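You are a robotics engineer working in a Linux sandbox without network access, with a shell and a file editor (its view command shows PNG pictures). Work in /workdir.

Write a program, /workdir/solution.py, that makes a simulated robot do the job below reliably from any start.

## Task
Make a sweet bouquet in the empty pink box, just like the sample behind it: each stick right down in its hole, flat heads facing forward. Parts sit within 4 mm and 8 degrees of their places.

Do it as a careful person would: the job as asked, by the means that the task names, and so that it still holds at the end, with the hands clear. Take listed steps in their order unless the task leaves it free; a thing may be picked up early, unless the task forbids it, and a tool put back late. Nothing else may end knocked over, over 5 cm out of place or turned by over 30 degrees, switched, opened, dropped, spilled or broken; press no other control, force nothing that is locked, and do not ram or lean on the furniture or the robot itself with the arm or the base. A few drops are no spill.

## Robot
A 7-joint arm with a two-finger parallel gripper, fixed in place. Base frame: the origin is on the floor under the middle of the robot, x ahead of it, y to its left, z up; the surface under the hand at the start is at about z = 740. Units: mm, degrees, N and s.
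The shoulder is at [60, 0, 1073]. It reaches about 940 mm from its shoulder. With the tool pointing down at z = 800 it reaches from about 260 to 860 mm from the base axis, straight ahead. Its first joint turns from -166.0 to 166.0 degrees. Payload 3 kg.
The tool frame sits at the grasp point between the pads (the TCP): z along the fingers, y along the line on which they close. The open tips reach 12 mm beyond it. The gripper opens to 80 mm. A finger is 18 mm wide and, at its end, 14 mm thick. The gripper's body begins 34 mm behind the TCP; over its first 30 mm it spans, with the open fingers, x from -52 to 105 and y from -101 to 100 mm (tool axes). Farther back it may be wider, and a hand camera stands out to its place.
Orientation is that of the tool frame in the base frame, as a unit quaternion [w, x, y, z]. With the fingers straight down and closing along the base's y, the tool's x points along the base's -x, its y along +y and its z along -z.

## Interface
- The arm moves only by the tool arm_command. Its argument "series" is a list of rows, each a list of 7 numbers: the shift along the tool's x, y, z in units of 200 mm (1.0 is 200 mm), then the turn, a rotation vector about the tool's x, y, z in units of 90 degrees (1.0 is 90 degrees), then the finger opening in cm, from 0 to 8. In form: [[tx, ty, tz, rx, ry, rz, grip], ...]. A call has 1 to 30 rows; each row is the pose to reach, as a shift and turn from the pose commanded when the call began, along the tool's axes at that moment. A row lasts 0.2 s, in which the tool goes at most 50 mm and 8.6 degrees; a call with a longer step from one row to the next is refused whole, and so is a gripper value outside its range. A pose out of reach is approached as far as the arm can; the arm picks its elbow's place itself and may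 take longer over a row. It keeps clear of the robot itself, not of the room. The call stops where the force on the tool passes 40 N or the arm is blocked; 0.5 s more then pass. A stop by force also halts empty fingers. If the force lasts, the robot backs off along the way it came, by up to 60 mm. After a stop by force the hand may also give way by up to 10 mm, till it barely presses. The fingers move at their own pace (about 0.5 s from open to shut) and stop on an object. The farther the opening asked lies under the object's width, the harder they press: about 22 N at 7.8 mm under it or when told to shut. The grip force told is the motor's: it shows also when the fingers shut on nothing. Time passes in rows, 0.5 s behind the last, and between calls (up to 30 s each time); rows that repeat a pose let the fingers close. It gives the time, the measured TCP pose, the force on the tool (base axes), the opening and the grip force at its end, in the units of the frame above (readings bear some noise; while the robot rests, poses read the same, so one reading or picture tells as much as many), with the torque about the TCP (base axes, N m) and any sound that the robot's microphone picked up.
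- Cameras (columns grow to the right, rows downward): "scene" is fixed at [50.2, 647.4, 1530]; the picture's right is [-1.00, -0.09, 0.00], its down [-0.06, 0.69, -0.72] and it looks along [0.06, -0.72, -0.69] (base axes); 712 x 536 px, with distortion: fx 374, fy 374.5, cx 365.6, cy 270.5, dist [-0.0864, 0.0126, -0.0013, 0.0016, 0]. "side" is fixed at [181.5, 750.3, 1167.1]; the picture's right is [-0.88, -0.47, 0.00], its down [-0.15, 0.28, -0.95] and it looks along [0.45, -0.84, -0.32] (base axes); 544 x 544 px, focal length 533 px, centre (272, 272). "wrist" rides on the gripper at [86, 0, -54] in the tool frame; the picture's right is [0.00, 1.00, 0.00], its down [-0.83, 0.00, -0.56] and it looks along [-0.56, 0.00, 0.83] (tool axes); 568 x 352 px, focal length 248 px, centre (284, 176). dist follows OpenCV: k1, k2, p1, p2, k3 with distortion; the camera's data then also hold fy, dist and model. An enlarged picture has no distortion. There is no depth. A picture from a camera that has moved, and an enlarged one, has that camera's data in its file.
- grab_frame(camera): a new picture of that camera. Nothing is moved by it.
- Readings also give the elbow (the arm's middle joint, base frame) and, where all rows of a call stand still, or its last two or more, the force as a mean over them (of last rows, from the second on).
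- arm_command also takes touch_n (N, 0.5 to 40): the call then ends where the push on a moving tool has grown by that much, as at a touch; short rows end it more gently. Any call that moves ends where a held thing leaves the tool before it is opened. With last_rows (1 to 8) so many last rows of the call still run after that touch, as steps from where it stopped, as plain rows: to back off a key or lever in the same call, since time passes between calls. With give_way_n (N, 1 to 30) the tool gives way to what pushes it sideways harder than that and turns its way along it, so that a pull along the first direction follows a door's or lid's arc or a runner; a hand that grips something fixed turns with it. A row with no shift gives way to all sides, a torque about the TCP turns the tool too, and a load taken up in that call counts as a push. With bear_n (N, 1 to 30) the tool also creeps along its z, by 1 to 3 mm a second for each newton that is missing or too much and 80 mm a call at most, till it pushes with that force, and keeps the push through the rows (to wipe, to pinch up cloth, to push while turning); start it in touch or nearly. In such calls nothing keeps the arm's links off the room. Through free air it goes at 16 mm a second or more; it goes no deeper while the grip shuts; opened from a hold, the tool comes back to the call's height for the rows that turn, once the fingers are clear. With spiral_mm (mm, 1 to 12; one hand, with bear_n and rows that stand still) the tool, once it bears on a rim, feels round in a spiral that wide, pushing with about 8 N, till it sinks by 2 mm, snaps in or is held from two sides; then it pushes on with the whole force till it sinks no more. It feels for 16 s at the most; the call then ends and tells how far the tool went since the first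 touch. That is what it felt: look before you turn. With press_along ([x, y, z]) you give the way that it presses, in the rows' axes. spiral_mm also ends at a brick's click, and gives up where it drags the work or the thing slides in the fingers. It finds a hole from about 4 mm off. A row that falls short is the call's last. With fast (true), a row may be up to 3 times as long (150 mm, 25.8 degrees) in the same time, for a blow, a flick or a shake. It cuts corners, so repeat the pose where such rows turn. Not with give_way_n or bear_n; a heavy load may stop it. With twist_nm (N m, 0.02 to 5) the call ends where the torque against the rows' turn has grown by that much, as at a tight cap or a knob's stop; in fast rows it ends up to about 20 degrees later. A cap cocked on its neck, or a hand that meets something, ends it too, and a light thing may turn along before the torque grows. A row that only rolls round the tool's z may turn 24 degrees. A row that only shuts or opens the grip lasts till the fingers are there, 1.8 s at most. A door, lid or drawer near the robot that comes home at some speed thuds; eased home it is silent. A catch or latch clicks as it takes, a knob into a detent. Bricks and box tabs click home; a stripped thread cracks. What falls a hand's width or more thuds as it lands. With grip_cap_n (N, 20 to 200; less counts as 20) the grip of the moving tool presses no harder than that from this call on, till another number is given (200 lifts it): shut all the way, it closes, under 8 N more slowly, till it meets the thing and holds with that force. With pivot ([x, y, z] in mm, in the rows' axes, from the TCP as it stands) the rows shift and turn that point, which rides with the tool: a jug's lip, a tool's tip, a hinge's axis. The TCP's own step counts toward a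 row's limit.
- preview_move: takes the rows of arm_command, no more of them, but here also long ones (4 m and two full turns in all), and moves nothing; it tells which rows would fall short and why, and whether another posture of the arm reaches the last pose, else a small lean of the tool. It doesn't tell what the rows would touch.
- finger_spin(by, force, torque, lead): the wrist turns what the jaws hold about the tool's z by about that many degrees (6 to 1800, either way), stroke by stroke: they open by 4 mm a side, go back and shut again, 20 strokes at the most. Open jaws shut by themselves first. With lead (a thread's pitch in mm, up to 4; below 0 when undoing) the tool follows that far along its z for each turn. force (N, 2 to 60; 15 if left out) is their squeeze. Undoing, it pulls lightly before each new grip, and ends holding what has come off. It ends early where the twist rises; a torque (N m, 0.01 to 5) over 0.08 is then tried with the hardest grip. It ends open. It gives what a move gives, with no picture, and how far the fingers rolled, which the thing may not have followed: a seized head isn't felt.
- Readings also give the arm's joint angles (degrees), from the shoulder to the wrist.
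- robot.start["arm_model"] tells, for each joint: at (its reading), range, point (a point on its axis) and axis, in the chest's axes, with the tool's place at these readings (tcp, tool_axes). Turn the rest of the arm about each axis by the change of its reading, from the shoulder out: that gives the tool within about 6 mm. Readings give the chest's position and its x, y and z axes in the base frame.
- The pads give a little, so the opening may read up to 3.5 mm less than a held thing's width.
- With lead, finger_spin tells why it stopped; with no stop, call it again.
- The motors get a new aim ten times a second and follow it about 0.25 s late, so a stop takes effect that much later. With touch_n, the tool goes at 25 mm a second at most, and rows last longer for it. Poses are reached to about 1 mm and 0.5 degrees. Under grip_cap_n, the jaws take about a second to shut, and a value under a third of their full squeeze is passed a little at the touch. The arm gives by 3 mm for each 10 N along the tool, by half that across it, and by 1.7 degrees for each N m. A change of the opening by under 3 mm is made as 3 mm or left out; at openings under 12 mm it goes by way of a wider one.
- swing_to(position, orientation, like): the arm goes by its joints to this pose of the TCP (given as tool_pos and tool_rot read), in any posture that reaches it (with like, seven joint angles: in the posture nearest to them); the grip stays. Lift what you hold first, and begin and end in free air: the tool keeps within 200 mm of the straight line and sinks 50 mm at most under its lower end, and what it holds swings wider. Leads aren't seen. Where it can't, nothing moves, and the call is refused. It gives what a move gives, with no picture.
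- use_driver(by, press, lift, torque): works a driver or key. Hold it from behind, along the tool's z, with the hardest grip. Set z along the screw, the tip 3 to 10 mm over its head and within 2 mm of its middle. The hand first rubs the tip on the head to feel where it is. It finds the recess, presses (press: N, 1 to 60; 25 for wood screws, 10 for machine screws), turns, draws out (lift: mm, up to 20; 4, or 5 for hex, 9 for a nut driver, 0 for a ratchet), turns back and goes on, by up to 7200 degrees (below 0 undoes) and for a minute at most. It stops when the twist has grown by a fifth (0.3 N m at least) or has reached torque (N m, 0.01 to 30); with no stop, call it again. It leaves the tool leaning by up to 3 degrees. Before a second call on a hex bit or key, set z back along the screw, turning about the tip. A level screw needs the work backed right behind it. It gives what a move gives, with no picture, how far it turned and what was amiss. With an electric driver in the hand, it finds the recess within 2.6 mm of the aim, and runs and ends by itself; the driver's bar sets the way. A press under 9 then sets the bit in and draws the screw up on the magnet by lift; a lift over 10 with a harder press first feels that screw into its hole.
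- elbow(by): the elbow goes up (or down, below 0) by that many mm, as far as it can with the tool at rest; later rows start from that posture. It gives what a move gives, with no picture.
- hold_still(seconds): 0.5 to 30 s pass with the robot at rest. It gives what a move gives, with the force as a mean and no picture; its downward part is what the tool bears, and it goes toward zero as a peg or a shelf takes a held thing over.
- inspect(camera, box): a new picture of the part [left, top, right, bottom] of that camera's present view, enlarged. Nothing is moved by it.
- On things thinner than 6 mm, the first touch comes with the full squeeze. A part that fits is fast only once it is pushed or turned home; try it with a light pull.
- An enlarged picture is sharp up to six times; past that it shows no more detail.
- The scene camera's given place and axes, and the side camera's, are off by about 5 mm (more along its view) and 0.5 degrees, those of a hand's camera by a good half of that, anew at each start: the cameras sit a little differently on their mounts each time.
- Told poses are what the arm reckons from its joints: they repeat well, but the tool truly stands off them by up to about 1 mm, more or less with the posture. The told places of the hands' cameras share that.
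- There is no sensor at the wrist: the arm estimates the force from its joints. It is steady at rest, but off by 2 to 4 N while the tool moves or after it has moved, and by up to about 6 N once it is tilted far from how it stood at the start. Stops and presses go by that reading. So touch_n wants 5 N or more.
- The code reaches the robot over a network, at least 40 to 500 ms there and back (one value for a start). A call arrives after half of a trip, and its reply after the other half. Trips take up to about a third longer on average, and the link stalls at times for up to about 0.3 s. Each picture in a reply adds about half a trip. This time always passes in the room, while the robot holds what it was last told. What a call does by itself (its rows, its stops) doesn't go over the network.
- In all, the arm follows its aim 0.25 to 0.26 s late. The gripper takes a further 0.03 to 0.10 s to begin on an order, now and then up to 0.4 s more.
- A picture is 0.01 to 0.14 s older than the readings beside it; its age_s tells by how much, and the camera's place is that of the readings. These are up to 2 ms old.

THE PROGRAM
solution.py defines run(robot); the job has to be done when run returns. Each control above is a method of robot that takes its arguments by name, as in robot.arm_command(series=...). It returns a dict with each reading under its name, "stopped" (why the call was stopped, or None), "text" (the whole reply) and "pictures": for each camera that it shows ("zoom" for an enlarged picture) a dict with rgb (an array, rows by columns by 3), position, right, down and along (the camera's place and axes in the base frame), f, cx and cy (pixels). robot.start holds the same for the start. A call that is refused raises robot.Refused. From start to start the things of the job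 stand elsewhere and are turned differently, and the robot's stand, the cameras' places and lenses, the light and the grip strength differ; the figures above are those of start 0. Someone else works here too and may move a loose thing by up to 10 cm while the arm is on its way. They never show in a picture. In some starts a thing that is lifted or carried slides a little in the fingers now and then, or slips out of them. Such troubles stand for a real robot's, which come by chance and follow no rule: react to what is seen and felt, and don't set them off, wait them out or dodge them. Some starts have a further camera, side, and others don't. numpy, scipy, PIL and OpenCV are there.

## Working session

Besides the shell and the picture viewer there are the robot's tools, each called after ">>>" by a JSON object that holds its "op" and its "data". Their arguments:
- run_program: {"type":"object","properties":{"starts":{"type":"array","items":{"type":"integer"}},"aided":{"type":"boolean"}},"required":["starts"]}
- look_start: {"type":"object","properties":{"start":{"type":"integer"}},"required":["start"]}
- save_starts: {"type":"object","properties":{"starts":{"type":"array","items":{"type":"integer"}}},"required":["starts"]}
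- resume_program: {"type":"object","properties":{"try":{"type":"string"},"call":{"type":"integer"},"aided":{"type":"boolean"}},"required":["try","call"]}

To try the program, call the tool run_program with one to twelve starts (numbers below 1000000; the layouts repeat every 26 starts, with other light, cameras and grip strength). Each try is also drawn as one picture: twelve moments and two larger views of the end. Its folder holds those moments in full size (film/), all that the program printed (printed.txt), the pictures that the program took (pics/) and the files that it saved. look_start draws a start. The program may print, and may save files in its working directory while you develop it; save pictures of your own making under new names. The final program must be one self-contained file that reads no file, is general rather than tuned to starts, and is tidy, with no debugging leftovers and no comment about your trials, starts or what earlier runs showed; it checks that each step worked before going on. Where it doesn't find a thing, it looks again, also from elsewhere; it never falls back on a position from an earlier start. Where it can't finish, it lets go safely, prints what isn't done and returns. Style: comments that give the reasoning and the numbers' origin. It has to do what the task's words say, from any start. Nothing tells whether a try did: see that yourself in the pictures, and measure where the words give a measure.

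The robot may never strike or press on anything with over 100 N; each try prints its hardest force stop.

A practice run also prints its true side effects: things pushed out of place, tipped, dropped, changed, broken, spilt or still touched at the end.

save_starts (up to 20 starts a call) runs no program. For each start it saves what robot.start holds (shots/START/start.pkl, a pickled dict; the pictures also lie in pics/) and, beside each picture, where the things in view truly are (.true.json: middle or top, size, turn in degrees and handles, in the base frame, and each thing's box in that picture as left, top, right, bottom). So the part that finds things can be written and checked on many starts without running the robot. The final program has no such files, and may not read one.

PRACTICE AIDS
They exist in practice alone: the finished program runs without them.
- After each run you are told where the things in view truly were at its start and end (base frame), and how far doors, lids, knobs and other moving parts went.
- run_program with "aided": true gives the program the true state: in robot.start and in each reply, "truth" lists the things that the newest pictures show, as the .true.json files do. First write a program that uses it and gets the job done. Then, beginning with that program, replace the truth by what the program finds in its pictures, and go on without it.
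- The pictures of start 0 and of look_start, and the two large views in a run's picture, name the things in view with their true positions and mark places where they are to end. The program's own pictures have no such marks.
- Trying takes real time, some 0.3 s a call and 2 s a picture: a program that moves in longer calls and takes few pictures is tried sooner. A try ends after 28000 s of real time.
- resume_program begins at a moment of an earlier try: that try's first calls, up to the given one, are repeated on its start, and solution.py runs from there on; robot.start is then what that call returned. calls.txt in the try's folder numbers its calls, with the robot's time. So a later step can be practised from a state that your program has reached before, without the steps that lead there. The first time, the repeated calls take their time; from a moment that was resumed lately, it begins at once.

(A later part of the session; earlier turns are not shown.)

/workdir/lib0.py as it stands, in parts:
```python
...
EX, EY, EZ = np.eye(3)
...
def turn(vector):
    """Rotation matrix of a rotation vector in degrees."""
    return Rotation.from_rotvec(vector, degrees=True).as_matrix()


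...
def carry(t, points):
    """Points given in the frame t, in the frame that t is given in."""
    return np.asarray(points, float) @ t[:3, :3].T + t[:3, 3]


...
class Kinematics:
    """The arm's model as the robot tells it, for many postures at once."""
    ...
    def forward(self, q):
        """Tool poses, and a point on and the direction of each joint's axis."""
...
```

>>> {"op": "run_program", "data": {"starts": [0,1,2,3,4,5,6,7,8], "aided": true}}

```text
start 0: the program ran to its end; ended at 26 s after 18 calls; force stops 0; side effects: none; picture: runs/008_start0/film.png
truly, at the start (base frame, mm): bouquet box middle [535.0, -48.0, 762.0], turned -53.0 degrees; ball lollipop middle [520.0, 284.0, 785.0], turned -87.0 degrees; ball lollipop middle [528.0, 136.0, 785.0], turned -87.0 degrees; swirl lollipop middle [581.0, 286.0, 806.0], turned -87.0 degrees; bow pick middle [586.0, 213.0, 774.0], turned -87.0 degrees; swirl lollipop middle [590.0, 139.0, 806.0], turned -87.0 degrees; toffee pick middle [642.0, 289.0, 831.0], turned -87.0 degrees; star pick middle [646.0, 215.0, 828.0], turned -87.0 degrees; toffee pick middle [649.0, 143.0, 831.0], turned -87.0 degrees; ball lollipop middle [530.0, -269.0, 785.0], turned -95.0 degrees; ball lollipop middle [523.0, -343.0, 785.0], turned -95.0 degrees; ball lollipop middle [517.0, -416.0, 785.0], turned -95.0 degrees; swirl lollipop middle [643.0, -189.0, 746.0], turned 62.0 degrees; swirl lollipop middle [694.0, -169.0, 746.0], turned -169.0 degrees; star pick middle [652.0, -281.0, 828.0], turned -95.0 degrees; toffee pick middle [639.0, -427.0, 831.0], turned -95.0 degrees
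truly, at the end (base frame, mm): bouquet box middle [535.0, -48.0, 762.0], turned -53.0 degrees; ball lollipop middle [520.0, 284.0, 785.0], turned -87.0 degrees; ball lollipop middle [528.0, 136.0, 785.0], turned -87.0 degrees; swirl lollipop middle [581.0, 286.0, 806.0], turned -87.0 degrees; bow pick middle [586.0, 213.0, 774.0], turned -87.0 degrees; swirl lollipop middle [590.0, 139.0, 806.0], turned -87.0 degrees; toffee pick middle [642.0, 289.0, 831.0], turned -87.0 degrees; star pick middle [646.0, 215.0, 828.0], turned -87.0 degrees; toffee pick middle [649.0, 143.0, 831.0], turned -87.0 degrees; ball lollipop middle [530.0, -269.0, 785.0], turned -95.0 degrees; ball lollipop middle [523.0, -343.0, 785.0], turned -95.0 degrees; ball lollipop middle [517.0, -416.0, 785.0], turned -95.0 degrees; swirl lollipop middle [643.0, -189.0, 746.0], turned 62.0 degrees; swirl lollipop middle [694.0, -169.0, 746.0], turned -169.0 degrees; star pick middle [652.0, -281.0, 828.0], turned -95.0 degrees; toffee pick middle [639.0, -427.0, 831.0], turned -95.0 degrees
t 14

start 1: the program ran to its end; ended at 27 s after 18 calls; force stops 0; side effects: none; picture: runs/008_start1/film.png
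truly, at the start (base frame, mm): bouquet box middle [563.0, 59.0, 762.0], turned -139.0 degrees; ball lollipop middle [521.0, 411.0, 785.0], turned -87.0 degrees; ball lollipop middle [529.0, 262.0, 785.0], turned -87.0 degrees; swirl lollipop middle [582.0, 413.0, 806.0], turned -87.0 degrees; bow pick middle [587.0, 340.0, 774.0], turned -87.0 degrees; swirl lollipop middle [589.0, 189.0, 746.0], turned -74.0 degrees; toffee pick middle [644.0, 415.0, 831.0], turned -87.0 degrees; star pick middle [647.0, 341.0, 828.0], turned -87.0 degrees; toffee pick middle [655.0, 267.0, 831.0], turned -87.0 degrees; ball lollipop middle [542.0, -108.0, 785.0], turned -90.0 degrees; ball lollipop middle [500.0, -184.0, 753.0], turned 2.0 degrees; ball lollipop middle [402.0, -288.0, 753.0], turned -16.0 degrees; swirl lollipop middle [606.0, -108.0, 806.0], turned -90.0 degrees; swirl lollipop middle [606.0, -256.0, 806.0], turned -90.0 degrees; star pick middle [665.0, -110.0, 828.0], turned -90.0 degrees; toffee pick middle [665.0, -256.0, 831.0], turned -90.0 degrees
truly, at the end (base frame, mm): bouquet box middle [563.0, 59.0, 762.0], turned -139.0 degrees; ball lollipop middle [521.0, 411.0, 785.0], turned -87.0 degrees; ball lollipop middle [529.0, 262.0, 785.0], turned -87.0 degrees; swirl lollipop middle [582.0, 413.0, 806.0], turned -87.0 degrees; bow pick middle [587.0, 340.0, 774.0], turned -87.0 degrees; swirl lollipop middle [589.0, 189.0, 746.0], turned -74.0 degrees; toffee pick middle [644.0, 415.0, 831.0], turned -87.0 degrees; star pick middle [647.0, 341.0, 828.0], turned -87.0 degrees; toffee pick middle [655.0, 267.0, 831.0], turned -87.0 degrees; ball lollipop middle [542.0, -108.0, 785.0], turned -90.0 degrees; ball lollipop middle [500.0, -184.0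, 753.0], turned 2.0 degrees; ball lollipop middle [402.0, -288.0, 753.0], turned -16.0 degrees; swirl lollipop middle [606.0, -108.0, 806.0], turned -90.0 degrees; swirl lollipop middle [606.0, -256.0, 806.0], turned -90.0 degrees; star pick middle [665.0, -110.0, 828.0], turned -90.0 degrees; toffee pick middle [665.0, -256.0, 831.0], turned -90.0 degrees
t 14

start 2: the program ran to its end; ended at 29 s after 18 calls; force stops 0; side effects: none; picture: runs/008_start2/film.png
truly, at the start (base frame, mm): bouquet box middle [646.0, 58.0, 762.0], turned 79.0 degrees; ball lollipop middle [523.0, 403.0, 785.0], turned -84.0 degrees; ball lollipop middle [541.0, 256.0, 785.0], turned -84.0 degrees; swirl lollipop middle [667.0, 488.0, 746.0], turned 72.0 degrees; bow pick middle [594.0, 337.0, 774.0], turned -83.0 degrees; swirl lollipop middle [602.0, 263.0, 806.0], turned -84.0 degrees; toffee pick middle [552.0, 322.0, 810.0], turned 117.0 degrees; star pick middle [654.0, 342.0, 828.0], turned -84.0 degrees; toffee pick middle [690.0, 245.0, 747.0], turned 121.0 degrees; ball lollipop middle [542.0, -108.0, 785.0], turned -90.0 degrees; ball lollipop middle [542.0, -182.0, 785.0], turned -90.0 degrees; ball lollipop middle [417.0, -237.0, 749.0], turned -10.0 degrees; swirl lollipop middle [606.0, -108.0, 806.0], turned -90.0 degrees; swirl lollipop middle [606.0, -256.0, 806.0], turned -90.0 degrees; star pick middle [665.0, -109.0, 828.0], turned -90.0 degrees; toffee pick middle [709.0, -354.0, 747.0], turned 127.0 degrees
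truly, at the end (base frame, mm): bouquet box middle [646.0, 58.0, 762.0], turned 79.0 degrees; ball lollipop middle [523.0, 403.0, 785.0], turned -84.0 degrees; ball lollipop middle [541.0, 256.0, 785.0], turned -84.0 degrees; swirl lollipop middle [667.0, 488.0, 746.0], turned 72.0 degrees; bow pick middle [594.0, 337.0, 774.0], turned -83.0 degrees; swirl lollipop middle [602.0, 263.0, 806.0], turned -84.0 degrees; toffee pick middle [552.0, 322.0, 810.0], turned 117.0 degrees; star pick middle [654.0, 342.0, 828.0], turned -84.0 degrees; toffee pick middle [690.0, 245.0, 747.0], turned 121.0 degrees; ball lollipop middle [542.0, -108.0, 785.0], turned -90.0 degrees; ball lollipop middle [542.0, -182.0, 785.0], turned -90.0 degrees; ball lollipop middle [417.0, -237.0, 749.0], turned -10.0 degrees; swirl lollipop middle [606.0, -108.0, 806.0], turned -90.0 degrees; swirl lollipop middle [606.0, -256.0, 806.0], turned -90.0 degrees; star pick middle [665.0, -109.0, 828.0], turned -90.0 degrees; toffee pick middle [709.0, -354.0, 747.0], turned 127.0 degrees
short 290 110 time: 22.3
tool_pos: [786.6, -239.8, 1040.3]
tool_rot: [-0.148, 0.69, 0.651, 0.278]
contact_force: [0.6, -1.0, -1.5]
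ft_torque: [-0.13, 0.27, -0.16]
gripper_width: 80.1
grasp_force: 0.1
joint angles: [-21.4, 50.9, -11.9, 50.3, 45.2, 88.8, 58.9]
elbow: [329.1, -124.2, 1209.8]
joints allow a turn about the tool's z of: [60.0, -280.0]
the wrist leant on something, up to 38 N
chest position: [-0.4, 0.7, 1073.1]
chest axes: [[1.0, -0.0002, 0.0004], [0.0002, 1.0, -0.0009], [-0.0004, 0.0009, 1.0]]
hardest press of base, trunk or arm so far: 35 N
stops so far: 1
stopped in row 7: the arm was blocked (hand on something outside); the commanded pose is now the measured one
short 310 -100 time: 24.4
tool_pos: [767.4, -240.2, 1038.3]
tool_rot: [-0.158, 0.669, 0.678, 0.261]
contact_force: [0.2, -1.1, -2.1]
ft_torque: [0.12, -0.02, -0.04]
gripper_width: 80.1
grasp_force: 0.0
joint angles: [-21.1, 48.1, -12.4, 54.4, 42.9, 90.5, 54.6]
elbow: [322.8, -120.1, 1223.9]
joints allow a turn about the tool's z of: [60.0, -270.0]
the wrist leant on something, up to 27 N
chest position: [0.0, 0.1, 1072.8]
chest axes: [[1.0, 0.0, 0.0], [0.0, 1.0, -0.0002], [0.0, 0.0002, 1.0]]
hardest press of base, trunk or arm so far: 35 N
stops so far: 2
stopped in row 3: the arm was blocked; the commanded pose is now the measured one
t 16

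start 3: the program ran to its end; ended at 23 s after 18 calls; force stops 0; side effects: none; picture: runs/008_start3/film.png
truly, at the start (base frame, mm): bouquet box middle [478.0, 373.0, 762.0], turned -135.0 degrees; ball lollipop middle [202.0, 672.0, 785.0], turned -52.0 degrees; ball lollipop middle [291.0, 554.0, 785.0], turned -52.0 degrees; swirl lollipop middle [250.0, 708.0, 806.0], turned -52.0 degrees; bow pick middle [296.0, 650.0, 774.0], turned -52.0 degrees; swirl lollipop middle [342.0, 592.0, 806.0], turned -52.0 degrees; toffee pick middle [299.0, 745.0, 831.0], turned -52.0 degrees; star pick middle [345.0, 686.0, 828.0], turned -52.0 degrees; toffee pick middle [388.0, 628.0, 831.0], turned -52.0 degrees; ball lollipop middle [552.0, 268.0, 785.0], turned -42.0 degrees; ball lollipop middle [608.0, 219.0, 785.0], turned -42.0 degrees; ball lollipop middle [535.0, 90.0, 753.0], turned 32.0 degrees; swirl lollipop middle [786.0, 389.0, 746.0], turned -176.0 degrees; swirl lollipop middle [776.0, 224.0, 782.0], turned -130.0 degrees; star pick middle [635.0, 359.0, 828.0], turned -42.0 degrees; toffee pick middle [813.0, 274.0, 747.0], turned -4.0 degrees
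truly, at the end (base frame, mm): bouquet box middle [478.0, 373.0, 762.0], turned -135.0 degrees; ball lollipop middle [202.0, 672.0, 785.0], turned -52.0 degrees; ball lollipop middle [291.0, 554.0, 785.0], turned -52.0 degrees; swirl lollipop middle [250.0, 708.0, 806.0], turned -52.0 degrees; bow pick middle [296.0, 650.0, 774.0], turned -52.0 degrees; swirl lollipop middle [342.0, 592.0, 806.0], turned -52.0 degrees; toffee pick middle [299.0, 745.0, 831.0], turned -52.0 degrees; star pick middle [345.0, 686.0, 828.0], turned -52.0 degrees; toffee pick middle [388.0, 628.0, 831.0], turned -52.0 degrees; ball lollipop middle [552.0, 268.0, 785.0], turned -42.0 degrees; ball lollipop middle [608.0, 219.0, 785.0], turned -42.0 degrees; ball lollipop middle [535.0, 90.0, 753.0], turned 32.0 degrees; swirl lollipop middle [786.0, 389.0, 746.0], turned -176.0 degrees; swirl lollipop middle [776.0, 224.0, 782.0], turned -130.0 degrees; star pick middle [635.0, 359.0, 828.0], turned -42.0 degrees; toffee pick middle [813.0, 274.0, 747.0], turned -4.0 degrees
short 290 110 time: 17.9
tool_pos: [753.6, 262.0, 1038.6]
tool_rot: [-0.227, 0.328, 0.9, 0.176]
contact_force: [-0.6, -0.3, -0.1]
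ft_torque: [0.28, -0.27, -0.01]
gripper_width: 80.0
grasp_force: 0.0
joint angles: [20.2, 50.8, -16.5, 49.4, 43.1, 95.7, 46.8]
elbow: [345.1, 79.8, 1210.8]
joints allow a turn about the tool's z of: [70.0, -260.0]
the wrist leant on something, up to 44 N
chest position: [-0.4, 0.2, 1073.2]
chest axes: [[1.0, -0.0001, 0.0004], [0.0001, 1.0, -0.0001], [-0.0004, 0.0001, 1.0]]
stops so far: 1
stopped in row 6: the arm was blocked (hand on something outside); the commanded pose is now the measured one
short 310 -100 time: 19.3
tool_pos: [747.7, 256.6, 1038.4]
tool_rot: [-0.23, 0.318, 0.904, 0.171]
contact_force: [-1.2, 0.3, -0.9]
ft_torque: [0.08, -0.17, -0.01]
gripper_width: 80.0
grasp_force: 0.1
joint angles: [20.5, 49.3, -16.7, 51.9, 42.3, 95.8, 45.0]
elbow: [341.0, 80.1, 1218.8]
joints allow a turn about the tool's z of: [70.0, -260.0]
the wrist leant on something, up to 26 N
chest position: [-0.1, 0.2, 1073.2]
chest axes: [[1.0, 0.0, 0.0001], [0.0, 1.0, -0.0001], [-0.0001, 0.0001, 1.0]]
stops so far: 2
stopped in row 2: the arm was blocked (hand on something outside); the commanded pose is now the measured one
t 13

start 4: the program ran to its end; ended at 22 s after 18 calls; force stops 0; side effects: none; picture: runs/008_start4/film.png
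truly, at the start (base frame, mm): bouquet box middle [614.0, 73.0, 762.0], turned 130.0 degrees; ball lollipop middle [542.0, 424.0, 785.0], turned -97.0 degrees; ball lollipop middle [524.0, 277.0, 785.0], turned -97.0 degrees; swirl lollipop middle [602.0, 416.0, 806.0], turned -97.0 degrees; bow pick middle [594.0, 344.0, 774.0], turned -97.0 degrees; swirl lollipop middle [586.0, 270.0, 806.0], turned -97.0 degrees; toffee pick middle [663.0, 408.0, 831.0], turned -97.0 degrees; star pick middle [654.0, 335.0, 828.0], turned -97.0 degrees; toffee pick middle [742.0, 260.0, 747.0], turned -147.0 degrees; ball lollipop middle [542.0, -108.0, 785.0], turned -90.0 degrees; ball lollipop middle [542.0, -182.0, 785.0], turned -90.0 degrees; ball lollipop middle [464.0, -147.0, 753.0], turned -117.0 degrees; swirl lollipop middle [684.0, -286.0, 746.0], turned 83.0 degrees; swirl lollipop middle [606.0, -256.0, 806.0], turned -90.0 degrees; star pick middle [666.0, -109.0, 828.0], turned -90.0 degrees; toffee pick middle [791.0, -17.0, 747.0], turned 14.0 degrees
truly, at the end (base frame, mm): bouquet box middle [614.0, 73.0, 762.0], turned 130.0 degrees; ball lollipop middle [542.0, 424.0, 785.0], turned -97.0 degrees; ball lollipop middle [524.0, 277.0, 785.0], turned -97.0 degrees; swirl lollipop middle [602.0, 416.0, 806.0], turned -97.0 degrees; bow pick middle [594.0, 344.0, 774.0], turned -97.0 degrees; swirl lollipop middle [586.0, 270.0, 806.0], turned -97.0 degrees; toffee pick middle [663.0, 408.0, 831.0], turned -97.0 degrees; star pick middle [654.0, 335.0, 828.0], turned -97.0 degrees; toffee pick middle [742.0, 260.0, 747.0], turned -147.0 degrees; ball lollipop middle [542.0, -108.0, 785.0], turned -90.0 degrees; ball lollipop middle [542.0, -182.0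, 785.0], turned -90.0 degrees; ball lollipop middle [464.0, -147.0, 753.0], turned -117.0 degrees; swirl lollipop middle [684.0, -286.0, 746.0], turned 83.0 degrees; swirl lollipop middle [606.0, -256.0, 806.0], turned -90.0 degrees; star pick middle [666.0, -109.0, 828.0], turned -90.0 degrees; toffee pick middle [791.0, -17.0, 747.0], turned 14.0 degrees
short 290 110 time: 16.7
tool_pos: [732.2, -254.6, 1040.5]
tool_rot: [-0.177, 0.522, 0.811, 0.199]
contact_force: [0.4, -1.9, 1.8]
ft_torque: [0.06, 0.14, 0.03]
gripper_width: 79.9
grasp_force: 0.0
joint angles: [-27.4, 54.1, -2.1, 40.4, 26.6, 104.2, 39.0]
elbow: [329.0, -143.1, 1191.1]
joints allow a turn about the tool's z of: [80.0, -260.0]
the wrist leant on something, up to 94 N
chest position: [-0.3, 0.5, 1073.0]
chest axes: [[1.0, -0.0001, 0.0003], [0.0001, 1.0, -0.0004], [-0.0003, 0.0004, 1.0]]
stops so far: 1
stopped in row 5: the arm was blocked; the commanded pose is now the measured one
t 13

start 5: the program ran to its end; ended at 30 s after 19 calls; force stops 0; side effects: none; picture: runs/008_start5/film.png
truly, at the start (base frame, mm): bouquet box middle [494.0, 572.0, 762.0], turned -123.0 degrees; ball lollipop middle [216.0, 731.0, 785.0], turned -48.0 degrees; ball lollipop middle [316.0, 621.0, 785.0], turned -48.0 degrees; swirl lollipop middle [262.0, 771.0, 806.0], turned -48.0 degrees; bow pick middle [311.0, 717.0, 774.0], turned -48.0 degrees; swirl lollipop middle [362.0, 662.0, 806.0], turned -48.0 degrees; toffee pick middle [308.0, 811.0, 831.0], turned -48.0 degrees; star pick middle [357.0, 756.0, 828.0], turned -48.0 degrees; toffee pick middle [406.0, 702.0, 831.0], turned -48.0 degrees; ball lollipop middle [566.0, 342.0, 785.0], turned -45.0 degrees; ball lollipop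 middle [632.0, 216.0, 753.0], turned -144.0 degrees; ball lollipop middle [734.0, 209.0, 753.0], turned 135.0 degrees; swirl lollipop middle [611.0, 387.0, 806.0], turned -45.0 degrees; swirl lollipop middle [746.0, 452.0, 746.0], turned -23.0 degrees; star pick middle [654.0, 428.0, 828.0], turned -45.0 degrees; toffee pick middle [757.0, 324.0, 831.0], turned -45.0 degrees
truly, at the end (base frame, mm): bouquet box middle [494.0, 572.0, 762.0], turned -123.0 degrees; ball lollipop middle [216.0, 731.0, 785.0], turned -48.0 degrees; ball lollipop middle [316.0, 621.0, 785.0], turned -48.0 degrees; swirl lollipop middle [262.0, 771.0, 806.0], turned -48.0 degrees; bow pick middle [311.0, 717.0, 774.0], turned -48.0 degrees; swirl lollipop middle [362.0, 662.0, 806.0], turned -48.0 degrees; toffee pick middle [308.0, 811.0, 831.0], turned -48.0 degrees; star pick middle [357.0, 756.0, 828.0], turned -48.0 degrees; toffee pick middle [406.0, 702.0, 831.0], turned -48.0 degrees; ball lollipop middle [566.0, 342.0, 785.0], turned -45.0 degrees; ball lollipop middle [632.0, 216.0, 753.0], turned -144.0 degrees; ball lollipop middle [734.0, 209.0, 753.0], turned 135.0 degrees; swirl lollipop middle [611.0, 387.0, 806.0], turned -45.0 degrees; swirl lollipop middle [746.0, 452.0, 746.0], turned -23.0 degrees; star pick middle [654.0, 428.0, 828.0], turned -45.0 degrees; toffee pick middle [757.0, 324.0, 831.0], turned -45.0 degrees
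t 16

start 6: the program ran to its end; ended at 22 s after 18 calls; force stops 0; side effects: none; picture: runs/008_start6/film.png
truly, at the start (base frame, mm): bouquet box middle [484.0, 383.0, 762.0], turned 54.0 degrees; ball lollipop middle [235.0, 641.0, 785.0], turned -45.0 degrees; ball lollipop middle [342.0, 538.0, 785.0], turned -45.0 degrees; swirl lollipop middle [279.0, 684.0, 806.0], turned -45.0 degrees; bow pick middle [332.0, 633.0, 774.0], turned -50.0 degrees; swirl lollipop middle [347.0, 620.0, 806.0], turned 123.0 degrees; toffee pick middle [323.0, 727.0, 831.0], turned -45.0 degrees; star pick middle [375.0, 676.0, 828.0], turned -44.0 degrees; toffee pick middle [427.0, 624.0, 831.0], turned -45.0 degrees; ball lollipop middle [571.0, 243.0, 785.0], turned -49.0 degrees; ball lollipop middle [620.0, 187.0, 785.0], turned -49.0 degrees; ball lollipop middle [763.0, 64.0, 753.0], turned -143.0 degrees; swirl lollipop middle [619.0, 284.0, 806.0], turned -49.0 degrees; swirl lollipop middle [760.0, 291.0, 746.0], turned -137.0 degrees; star pick middle [665.0, 322.0, 828.0], turned -49.0 degrees; toffee pick middle [761.0, 211.0, 831.0], turned -49.0 degrees
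truly, at the end (base frame, mm): bouquet box middle [484.0, 383.0, 762.0], turned 54.0 degrees; ball lollipop middle [235.0, 641.0, 785.0], turned -45.0 degrees; ball lollipop middle [342.0, 538.0, 785.0], turned -45.0 degrees; swirl lollipop middle [279.0, 684.0, 806.0], turned -45.0 degrees; bow pick middle [332.0, 633.0, 774.0], turned -50.0 degrees; swirl lollipop middle [347.0, 620.0, 806.0], turned 123.0 degrees; toffee pick middle [323.0, 727.0, 831.0], turned -45.0 degrees; star pick middle [375.0, 676.0, 828.0], turned -44.0 degrees; toffee pick middle [427.0, 624.0, 831.0], turned -45.0 degrees; ball lollipop middle [571.0, 243.0, 785.0], turned -49.0 degrees; ball lollipop middle [620.0, 187.0, 785.0], turned -49.0 degrees; ball lollipop middle [763.0, 64.0, 753.0], turned -143.0 degrees; swirl lollipop middle [619.0, 284.0, 806.0], turned -49.0 degrees; swirl lollipop middle [760.0, 291.0, 746.0], turned -137.0 degrees; star pick middle [665.0, 322.0, 828.0], turned -49.0 degrees; toffee pick middle [761.0, 211.0, 831.0], turned -49.0 degrees
short 310 -100 time: 19.6
tool_pos: [705.3, 129.7, 1036.8]
tool_rot: [-0.232, 0.53, 0.791, 0.2]
contact_force: [-0.2, 1.9, 0.9]
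ft_torque: [-0.17, -0.26, 0.17]
gripper_width: 80.1
grasp_force: 0.0
joint angles: [-3.4, 25.9, 6.8, 90.5, 33.0, 75.1, 58.6]
elbow: [271.9, -2.9, 1321.0]
joints allow a turn about the tool's z of: [60.0, -310.0]
the wrist leant on something, up to 32 N
chest position: [-0.2, 0.0, 1073.0]
chest axes: [[1.0, 0.0, 0.0], [0.0, 1.0, -0.0001], [0.0, 0.0001, 1.0]]
stops so far: 1
stopped in row 5: the arm was blocked; the commanded pose is now the measured one
t 12

start 7: the program ran to its end; ended at 19 s after 18 calls; force stops 0; side effects: none; picture: runs/008_start7/film.png
truly, at the start (base frame, mm): bouquet box middle [433.0, 447.0, 762.0], turned -35.0 degrees; ball lollipop middle [155.0, 665.0, 785.0], turned -43.0 degrees; ball lollipop middle [265.0, 565.0, 785.0], turned -43.0 degrees; swirl lollipop middle [198.0, 710.0, 806.0], turned -43.0 degrees; bow pick middle [252.0, 661.0, 774.0], turned -43.0 degrees; swirl lollipop middle [307.0, 611.0, 806.0], turned -43.0 degrees; toffee pick middle [133.0, 764.0, 747.0], turned 137.0 degrees; star pick middle [294.0, 704.0, 828.0], turned -43.0 degrees; toffee pick middle [380.0, 651.0, 747.0], turned 157.0 degrees; ball lollipop middle [531.0, 307.0, 785.0], turned -45.0 degrees; ball lollipop middle [686.0, 147.0, 753.0], turned -149.0 degrees; ball lollipop middle [600.0, 179.0, 749.0], turned -154.0 degrees; swirl lollipop middle [686.0, 355.0, 800.0], turned -96.0 degrees; swirl lollipop middle [680.0, 247.0, 806.0], turned -45.0 degrees; star pick middle [619.0, 393.0, 828.0], turned -45.0 degrees; toffee pick middle [722.0, 289.0, 831.0], turned -45.0 degrees
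truly, at the end (base frame, mm): bouquet box middle [433.0, 447.0, 762.0], turned -35.0 degrees; ball lollipop middle [155.0, 665.0, 785.0], turned -43.0 degrees; ball lollipop middle [265.0, 565.0, 785.0], turned -43.0 degrees; swirl lollipop middle [198.0, 710.0, 806.0], turned -43.0 degrees; bow pick middle [252.0, 661.0, 774.0], turned -43.0 degrees; swirl lollipop middle [307.0, 611.0, 806.0], turned -43.0 degrees; toffee pick middle [133.0, 764.0, 747.0], turned 137.0 degrees; star pick middle [294.0, 704.0, 828.0], turned -43.0 degrees; toffee pick middle [380.0, 651.0, 747.0], turned 157.0 degrees; ball lollipop middle [531.0, 307.0, 785.0], turned -45.0 degrees; ball lollipop middle [686.0, 147.0, 753.0], turned -149.0 degrees; ball lollipop middle [600.0, 179.0, 749.0], turned -154.0 degrees; swirl lollipop middle [686.0, 355.0, 800.0], turned -96.0 degrees; swirl lollipop middle [680.0, 247.0, 806.0], turned -45.0 degrees; star pick middle [619.0, 393.0, 828.0], turned -45.0 degrees; toffee pick middle [722.0, 289.0, 831.0], turned -45.0 degrees
short 290 110 time: 14.9
tool_pos: [727.5, 310.6, 1040.7]
tool_rot: [-0.234, 0.369, 0.88, 0.188]
contact_force: [1.4, -0.3, -0.9]
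ft_torque: [-0.02, 0.22, -0.03]
gripper_width: 80.0
grasp_force: 0.1
joint angles: [24.0, 43.5, -13.0, 62.0, 42.6, 87.1, 52.4]
elbow: [320.0, 95.0, 1247.2]
joints allow a turn about the tool's z of: [70.0, -270.0]
the wrist leant on something, up to 36 N
chest position: [-0.5, 0.2, 1073.1]
chest axes: [[1.0, -0.0002, 0.0006], [0.0002, 1.0, -0.0003], [-0.0006, 0.0003, 1.0]]
hardest press of base, trunk or arm so far: 35 N
stops so far: 1
stopped in row 7: the arm was blocked (hand on something outside); the commanded pose is now the measured one
short 310 -100 time: 16.1
tool_pos: [707.1, 289.3, 1038.3]
tool_rot: [-0.239, 0.333, 0.897, 0.164]
contact_force: [0.8, 0.2, -0.3]
ft_torque: [-0.1, 0.12, 0.02]
gripper_width: 80.0
grasp_force: 0.0
joint angles: [24.2, 39.8, -13.5, 67.6, 39.4, 88.9, 47.2]
elbow: [308.9, 91.1, 1264.2]
joints allow a turn about the tool's z of: [70.0, -270.0]
the wrist leant on something, up to 32 N
chest position: [-0.2, 0.1, 1072.9]
chest axes: [[1.0, -0.0001, 0.0001], [0.0001, 1.0, -0.0002], [-0.0001, 0.0002, 1.0]]
hardest press of base, trunk or arm so far: 35 N
stops so far: 2
stopped in row 3: the arm was blocked; the commanded pose is now the measured one
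t 11

start 8: the program ran to its end; ended at 23 s after 18 calls; force stops 0; side effects: none; picture: runs/008_start8/film.png
truly, at the start (base frame, mm): bouquet box middle [493.0, 525.0, 762.0], turned -133.0 degrees; ball lollipop middle [183.0, 694.0, 785.0], turned -43.0 degrees; ball lollipop middle [293.0, 594.0, 785.0], turned -43.0 degrees; swirl lollipop middle [226.0, 739.0, 806.0], turned -43.0 degrees; bow pick middle [280.0, 690.0, 774.0], turned -43.0 degrees; swirl lollipop middle [362.0, 643.0, 782.0], turned -166.0 degrees; toffee pick middle [268.0, 783.0, 831.0], turned -43.0 degrees; star pick middle [322.0, 733.0, 828.0], turned -43.0 degrees; toffee pick middle [457.0, 680.0, 747.0], turned 138.0 degrees; ball lollipop middle [566.0, 342.0, 785.0], turned -45.0 degrees; ball lollipop middle [744.0, 183.0, 753.0], turned -105.0 degrees; ball lollipop middle [671.0, 238.0, 785.0], turned -45.0 degrees; swirl lollipop middle [630.0, 473.0, 746.0], turned 128.0 degrees; swirl lollipop middle [715.0, 283.0, 806.0], turned -45.0 degrees; star pick middle [654.0, 429.0, 828.0], turned -45.0 degrees; toffee pick middle [757.0, 324.0, 831.0], turned -45.0 degrees
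truly, at the end (base frame, mm): bouquet box middle [493.0, 525.0, 762.0], turned -133.0 degrees; ball lollipop middle [183.0, 694.0, 785.0], turned -43.0 degrees; ball lollipop middle [293.0, 594.0, 785.0], turned -43.0 degrees; swirl lollipop middle [226.0, 739.0, 806.0], turned -43.0 degrees; bow pick middle [280.0, 690.0, 774.0], turned -43.0 degrees; swirl lollipop middle [362.0, 643.0, 782.0], turned -166.0 degrees; toffee pick middle [268.0, 783.0, 831.0], turned -43.0 degrees; star pick middle [322.0, 733.0, 828.0], turned -43.0 degrees; toffee pick middle [457.0, 680.0, 747.0], turned 138.0 degrees; ball lollipop middle [566.0, 342.0, 785.0], turned -45.0 degrees; ball lollipop middle [744.0, 183.0, 753.0], turned -105.0 degrees; ball lollipop middle [671.0, 238.0, 785.0], turned -45.0 degrees; swirl lollipop middle [630.0, 473.0, 746.0], turned 128.0 degrees; swirl lollipop middle [715.0, 283.0, 806.0], turned -45.0 degrees; star pick middle [654.0, 429.0, 828.0], turned -45.0 degrees; toffee pick middle [757.0, 324.0, 831.0], turned -45.0 degrees
short 310 -100 time: 20.1
tool_pos: [720.8, 280.9, 1035.7]
tool_rot: [-0.226, 0.557, 0.773, 0.204]
contact_force: [-2.0, 0.4, 0.3]
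ft_torque: [0.02, -0.15, -0.14]
gripper_width: 80.0
grasp_force: 0.0
joint angles: [10.9, 31.7, 5.4, 82.9, 35.6, 67.6, 72.4]
elbow: [290.0, 51.9, 1298.9]
joints allow a turn about the tool's z of: [50.0, -320.0]
the wrist leant on something, up to 16 N
chest position: [-0.0, 0.0, 1073.0]
chest axes: [[1.0, -0.0001, 0.0001], [0.0001, 1.0, 0.0], [-0.0001, 0.0, 1.0]]
stops so far: 1
stopped in row 6: the arm was blocked; the commanded pose is now the measured one
t 12
```

```bash
cd /workdir; ls runs/008_start6/film; python3 - <<'E'
import cv2,glob,numpy as np
ims=[cv2.imread(sorted(glob.glob(f'runs/008_start{s}/film/*.png'))[-1]) for s in (2,3,6,8)]
print(ims[0].shape)
cv2.imwrite('v/a.png',np.vstack([np.hstack(ims[:2]),np.hstack(ims[2:])]))
E
```

```text
00_0s.png
01_0s.png
02_5s.png
03_5s.png
04_11s.png
05_11s.png
06_16s.png
07_16s.png
08_22s.png
09_22s.png
10_22s.png
11_22s.png
(400, 640, 3)
```

View /workdir/v/a.png

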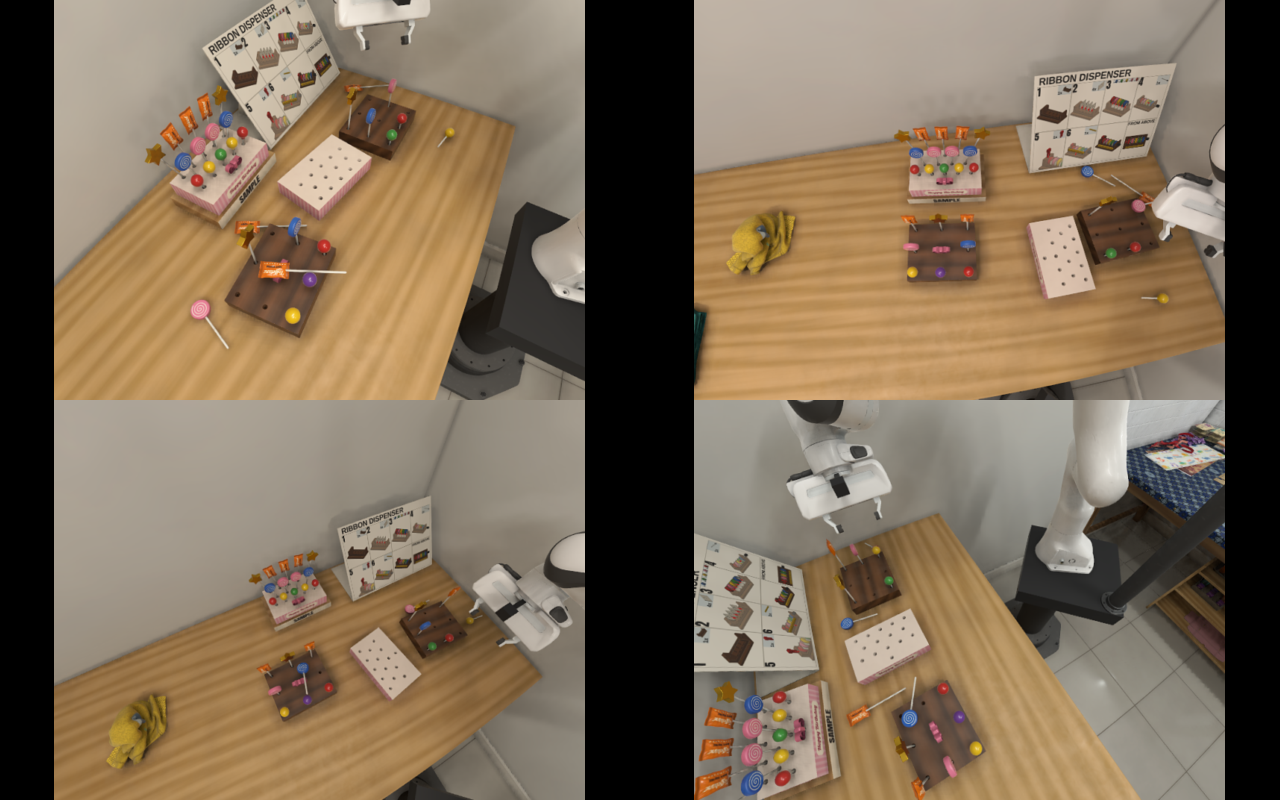

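```bash
cd /workdir
cat > mos.py <<'E'
from lib0 import *
import pickle,sys
def proj(pic,P):
    d=P-pic['position']; z=d@pic['along']
    return np.stack([pic['cx']-.5+pic['f']*(d@pic['right'])/z, pic['cy']-.5+pic['f']*(d@pic['down'])/z],-1)
ims=[]
for s in sys.argv[1:]:
    st,out=pickle.load(open(f'runs/008_start{s}/survey.pkl','rb'))
    tr=st['truth']; B=np.array([t for t in tr if 'box' in t['name']][0]['centre'])
    yaw=np.mean([t['yaw'] for t in tr if t['tilt']<10 and 'box' not in t['name']]); yaw=round(yaw/45)*45
    u=turn(yaw*EZ)@EX; v=turn(yaw*EZ)@EY
    a,b=np.meshgrid(np.arange(-550,600,1.4),np.arange(420,-300,-1.4))
    P=B+a[...,None]*u+b[...,None]*v; P[...,2]=740
    best=np.full(a.shape,1e9); im=np.zeros(a.shape+(3,),np.uint8)
    for o in out:
        pic=o[3]; uv=proj(pic,P).astype(np.float32)
        d=np.linalg.norm(P-pic['position'],axis=-1)+1e9*((uv[...,0]<0)|(uv[...,0]>567)|(uv[...,1]<0)|(uv[...,1]>351))+1e5*((uv[...,1]>240)&(abs(abs(uv[...,0]-284)-180)<110))
        m=d<best; best[m]=d[m]; im[m]=cv2.remap(pic['rgb'],uv[...,0],uv[...,1],1)[m]
    im=im[:,:,::-1].copy(); cv2.putText(im,f'{s} u0={B@u:.0f} v0={B@v:.0f}',(5,20),0,0.7,(0,0,255),2); ims.append(im)
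    for x in range(-500,601,100):
        cv2.putText(im,str(int(x+B@u)),(int((x+550)/1.4),510),0,0.4,(0,0,255),1); cv2.line(im,(int((x+550)/1.4),490),(int((x+550)/1.4),514),(0,0,255))
    for o in out:
        if 'stopped in' in o[2]['text']:
            k=Kinematics(st); T,pts,ax=k.forward(np.array([o[2]['joint angles']]))
            print(s,'tcp u',round(T[0,:3,3]@u),'flange',round((T[0,:3,3]-100*T[0,:3,2])@u),'j7top',round((T[0,:3,3]-280*T[0,:3,2])@u),'wrist',round(pts[0,5]@u),'j7pt',round(pts[0,6]@u),'ax6',np.round(ax[0,5]@u,2),'hand ends',[round(carry(T[0],[0,y,-70])@u) for y in(-101,101)])
cv2.imwrite('v/a.png',np.vstack([np.hstack(ims[i:i+2]) for i in range(0,len(ims),2)]))
E
python3 mos.py 0 2 3 4 6 7
```

```text
2 tcp u 240 flange 297 j7top 399 wrist 313 j7pt 297 ax6 -0.64 hand ends [269, 291]
2 tcp u 241 flange 298 j7top 399 wrist 314 j7pt 298 ax6 -0.65 hand ends [277, 284]
3 tcp u 348 flange 401 j7top 498 wrist 411 j7pt 402 ax6 -0.64 hand ends [389, 382]
3 tcp u 347 flange 401 j7top 498 wrist 410 j7pt 401 ax6 -0.64 hand ends [391, 379]
4 tcp u 255 flange 305 j7top 397 wrist 328 j7pt 305 ax6 -0.78 hand ends [328, 252]
6 tcp u 407 flange 458 j7top 549 wrist 447 j7pt 458 ax6 -0.44 hand ends [402, 484]
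7 tcp u 295 flange 350 j7top 449 wrist 360 j7pt 350 ax6 -0.63 hand ends [328, 339]
7 tcp u 296 flange 351 j7top 449 wrist 361 j7pt 351 ax6 -0.64 hand ends [338, 331]
```

View /workdir/v/a.png

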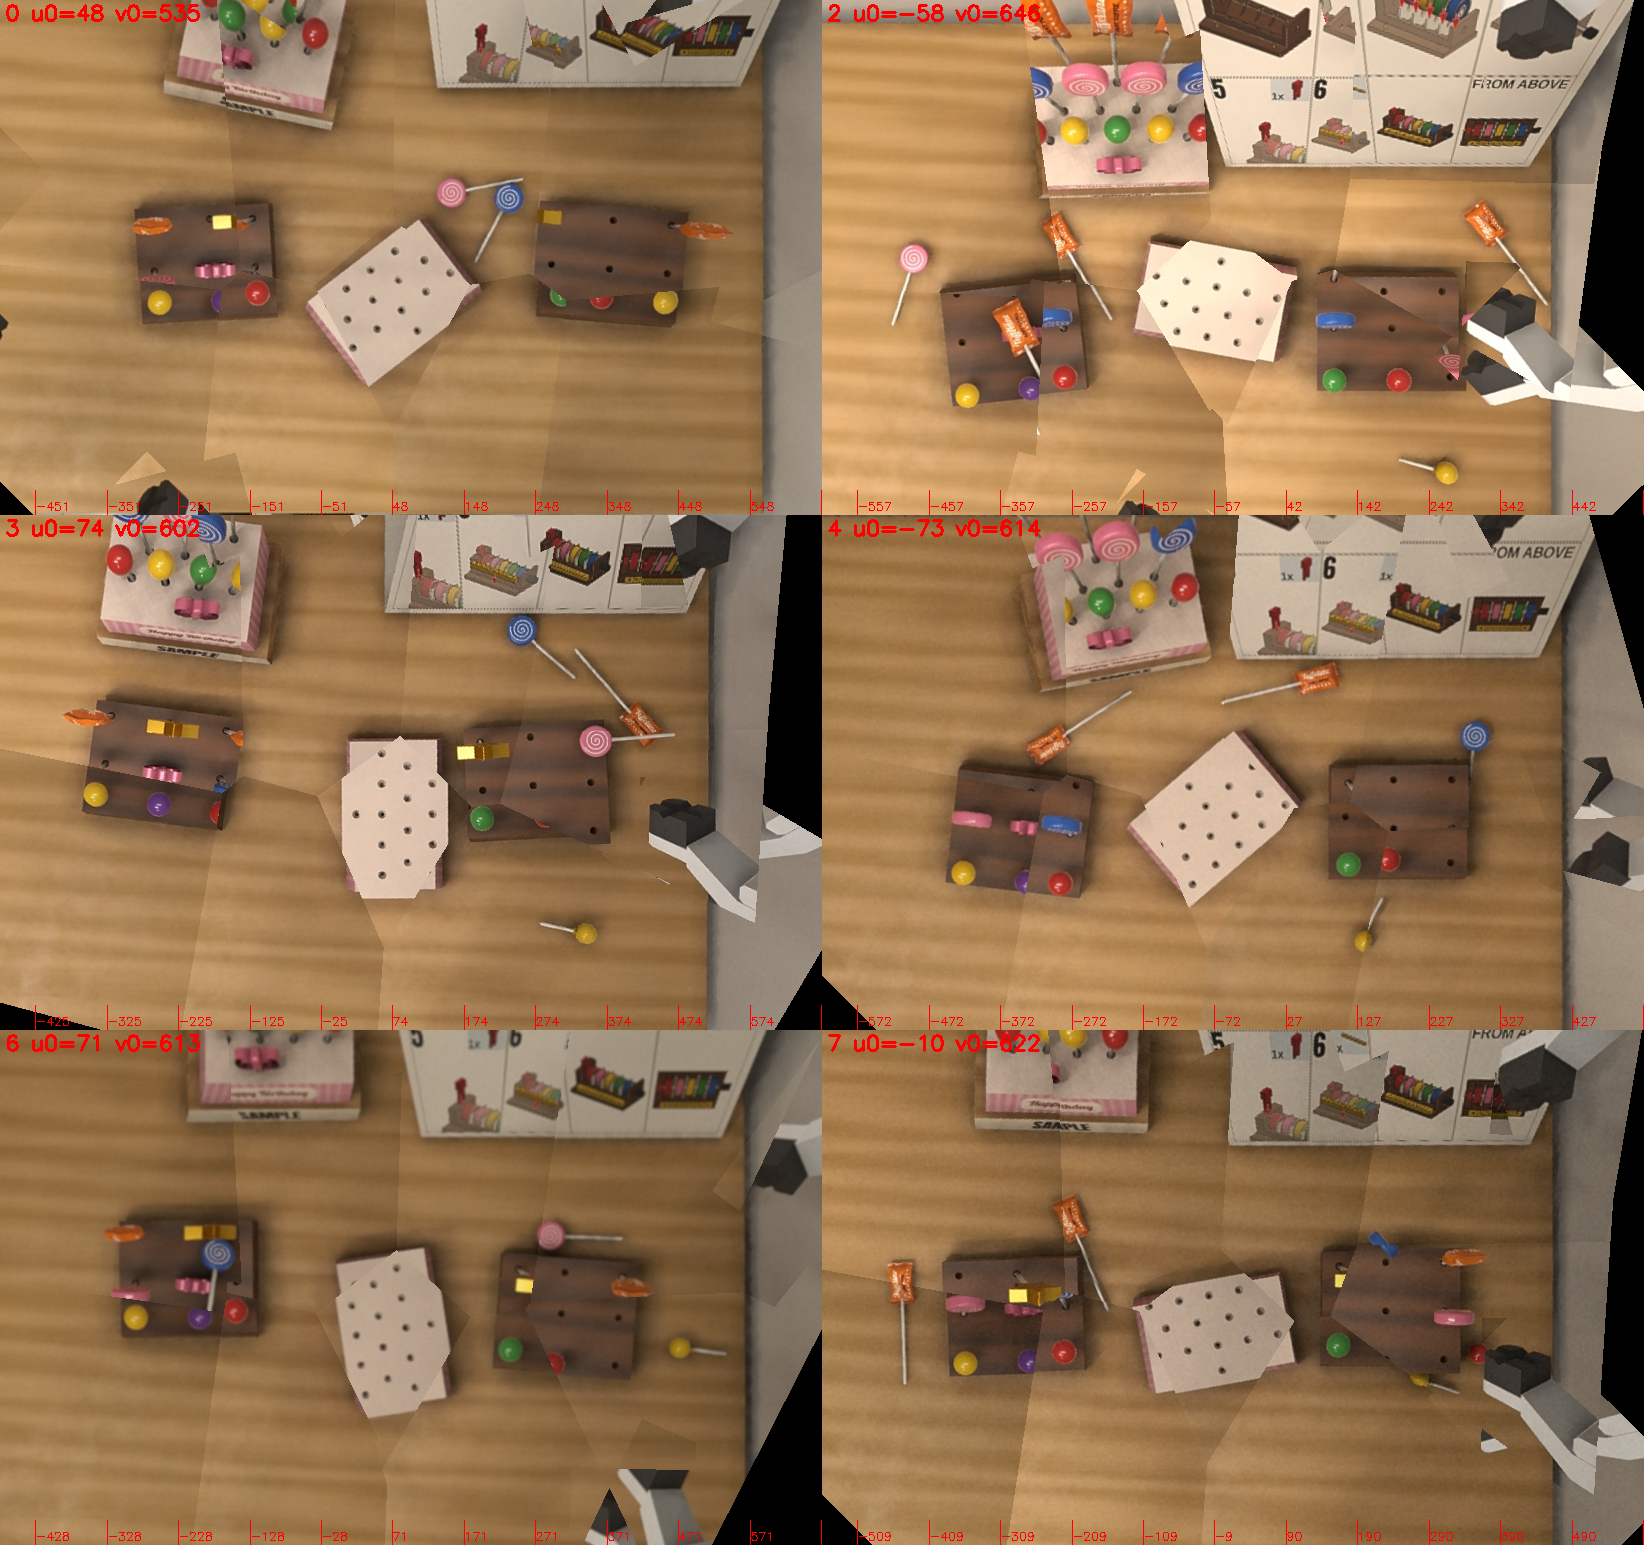

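```bash
cd /workdir; ls . src runs
python3 - <<'E'
import pickle,cv2,numpy as np
ims=[]
for s in range(9):
    st,out=pickle.load(open(f'runs/008_start{s}/survey.pkl','rb'))
    ims.append(out[3][3]['rgb'])
cv2.imwrite('v/a.png',np.vstack([np.hstack(ims[i:i+3]) for i in range(0,9,3)])[:,:,::-1])
E
```

```text
.:
base.py
gm.py
handview.py
he14.npy
lib0.py
meas1.py
meas2.py
mont.py
mos.py
pics
runs
shots
solution.py
src
start0
t.py
tab.py
v

runs:
002_start1
004_start14
005_start3
006_start14
007_start14
008_start0
008_start1
008_start2
008_start3
008_start4
008_start5
008_start6
008_start7
008_start8

src:
a_geom.py
b_arm.py
```

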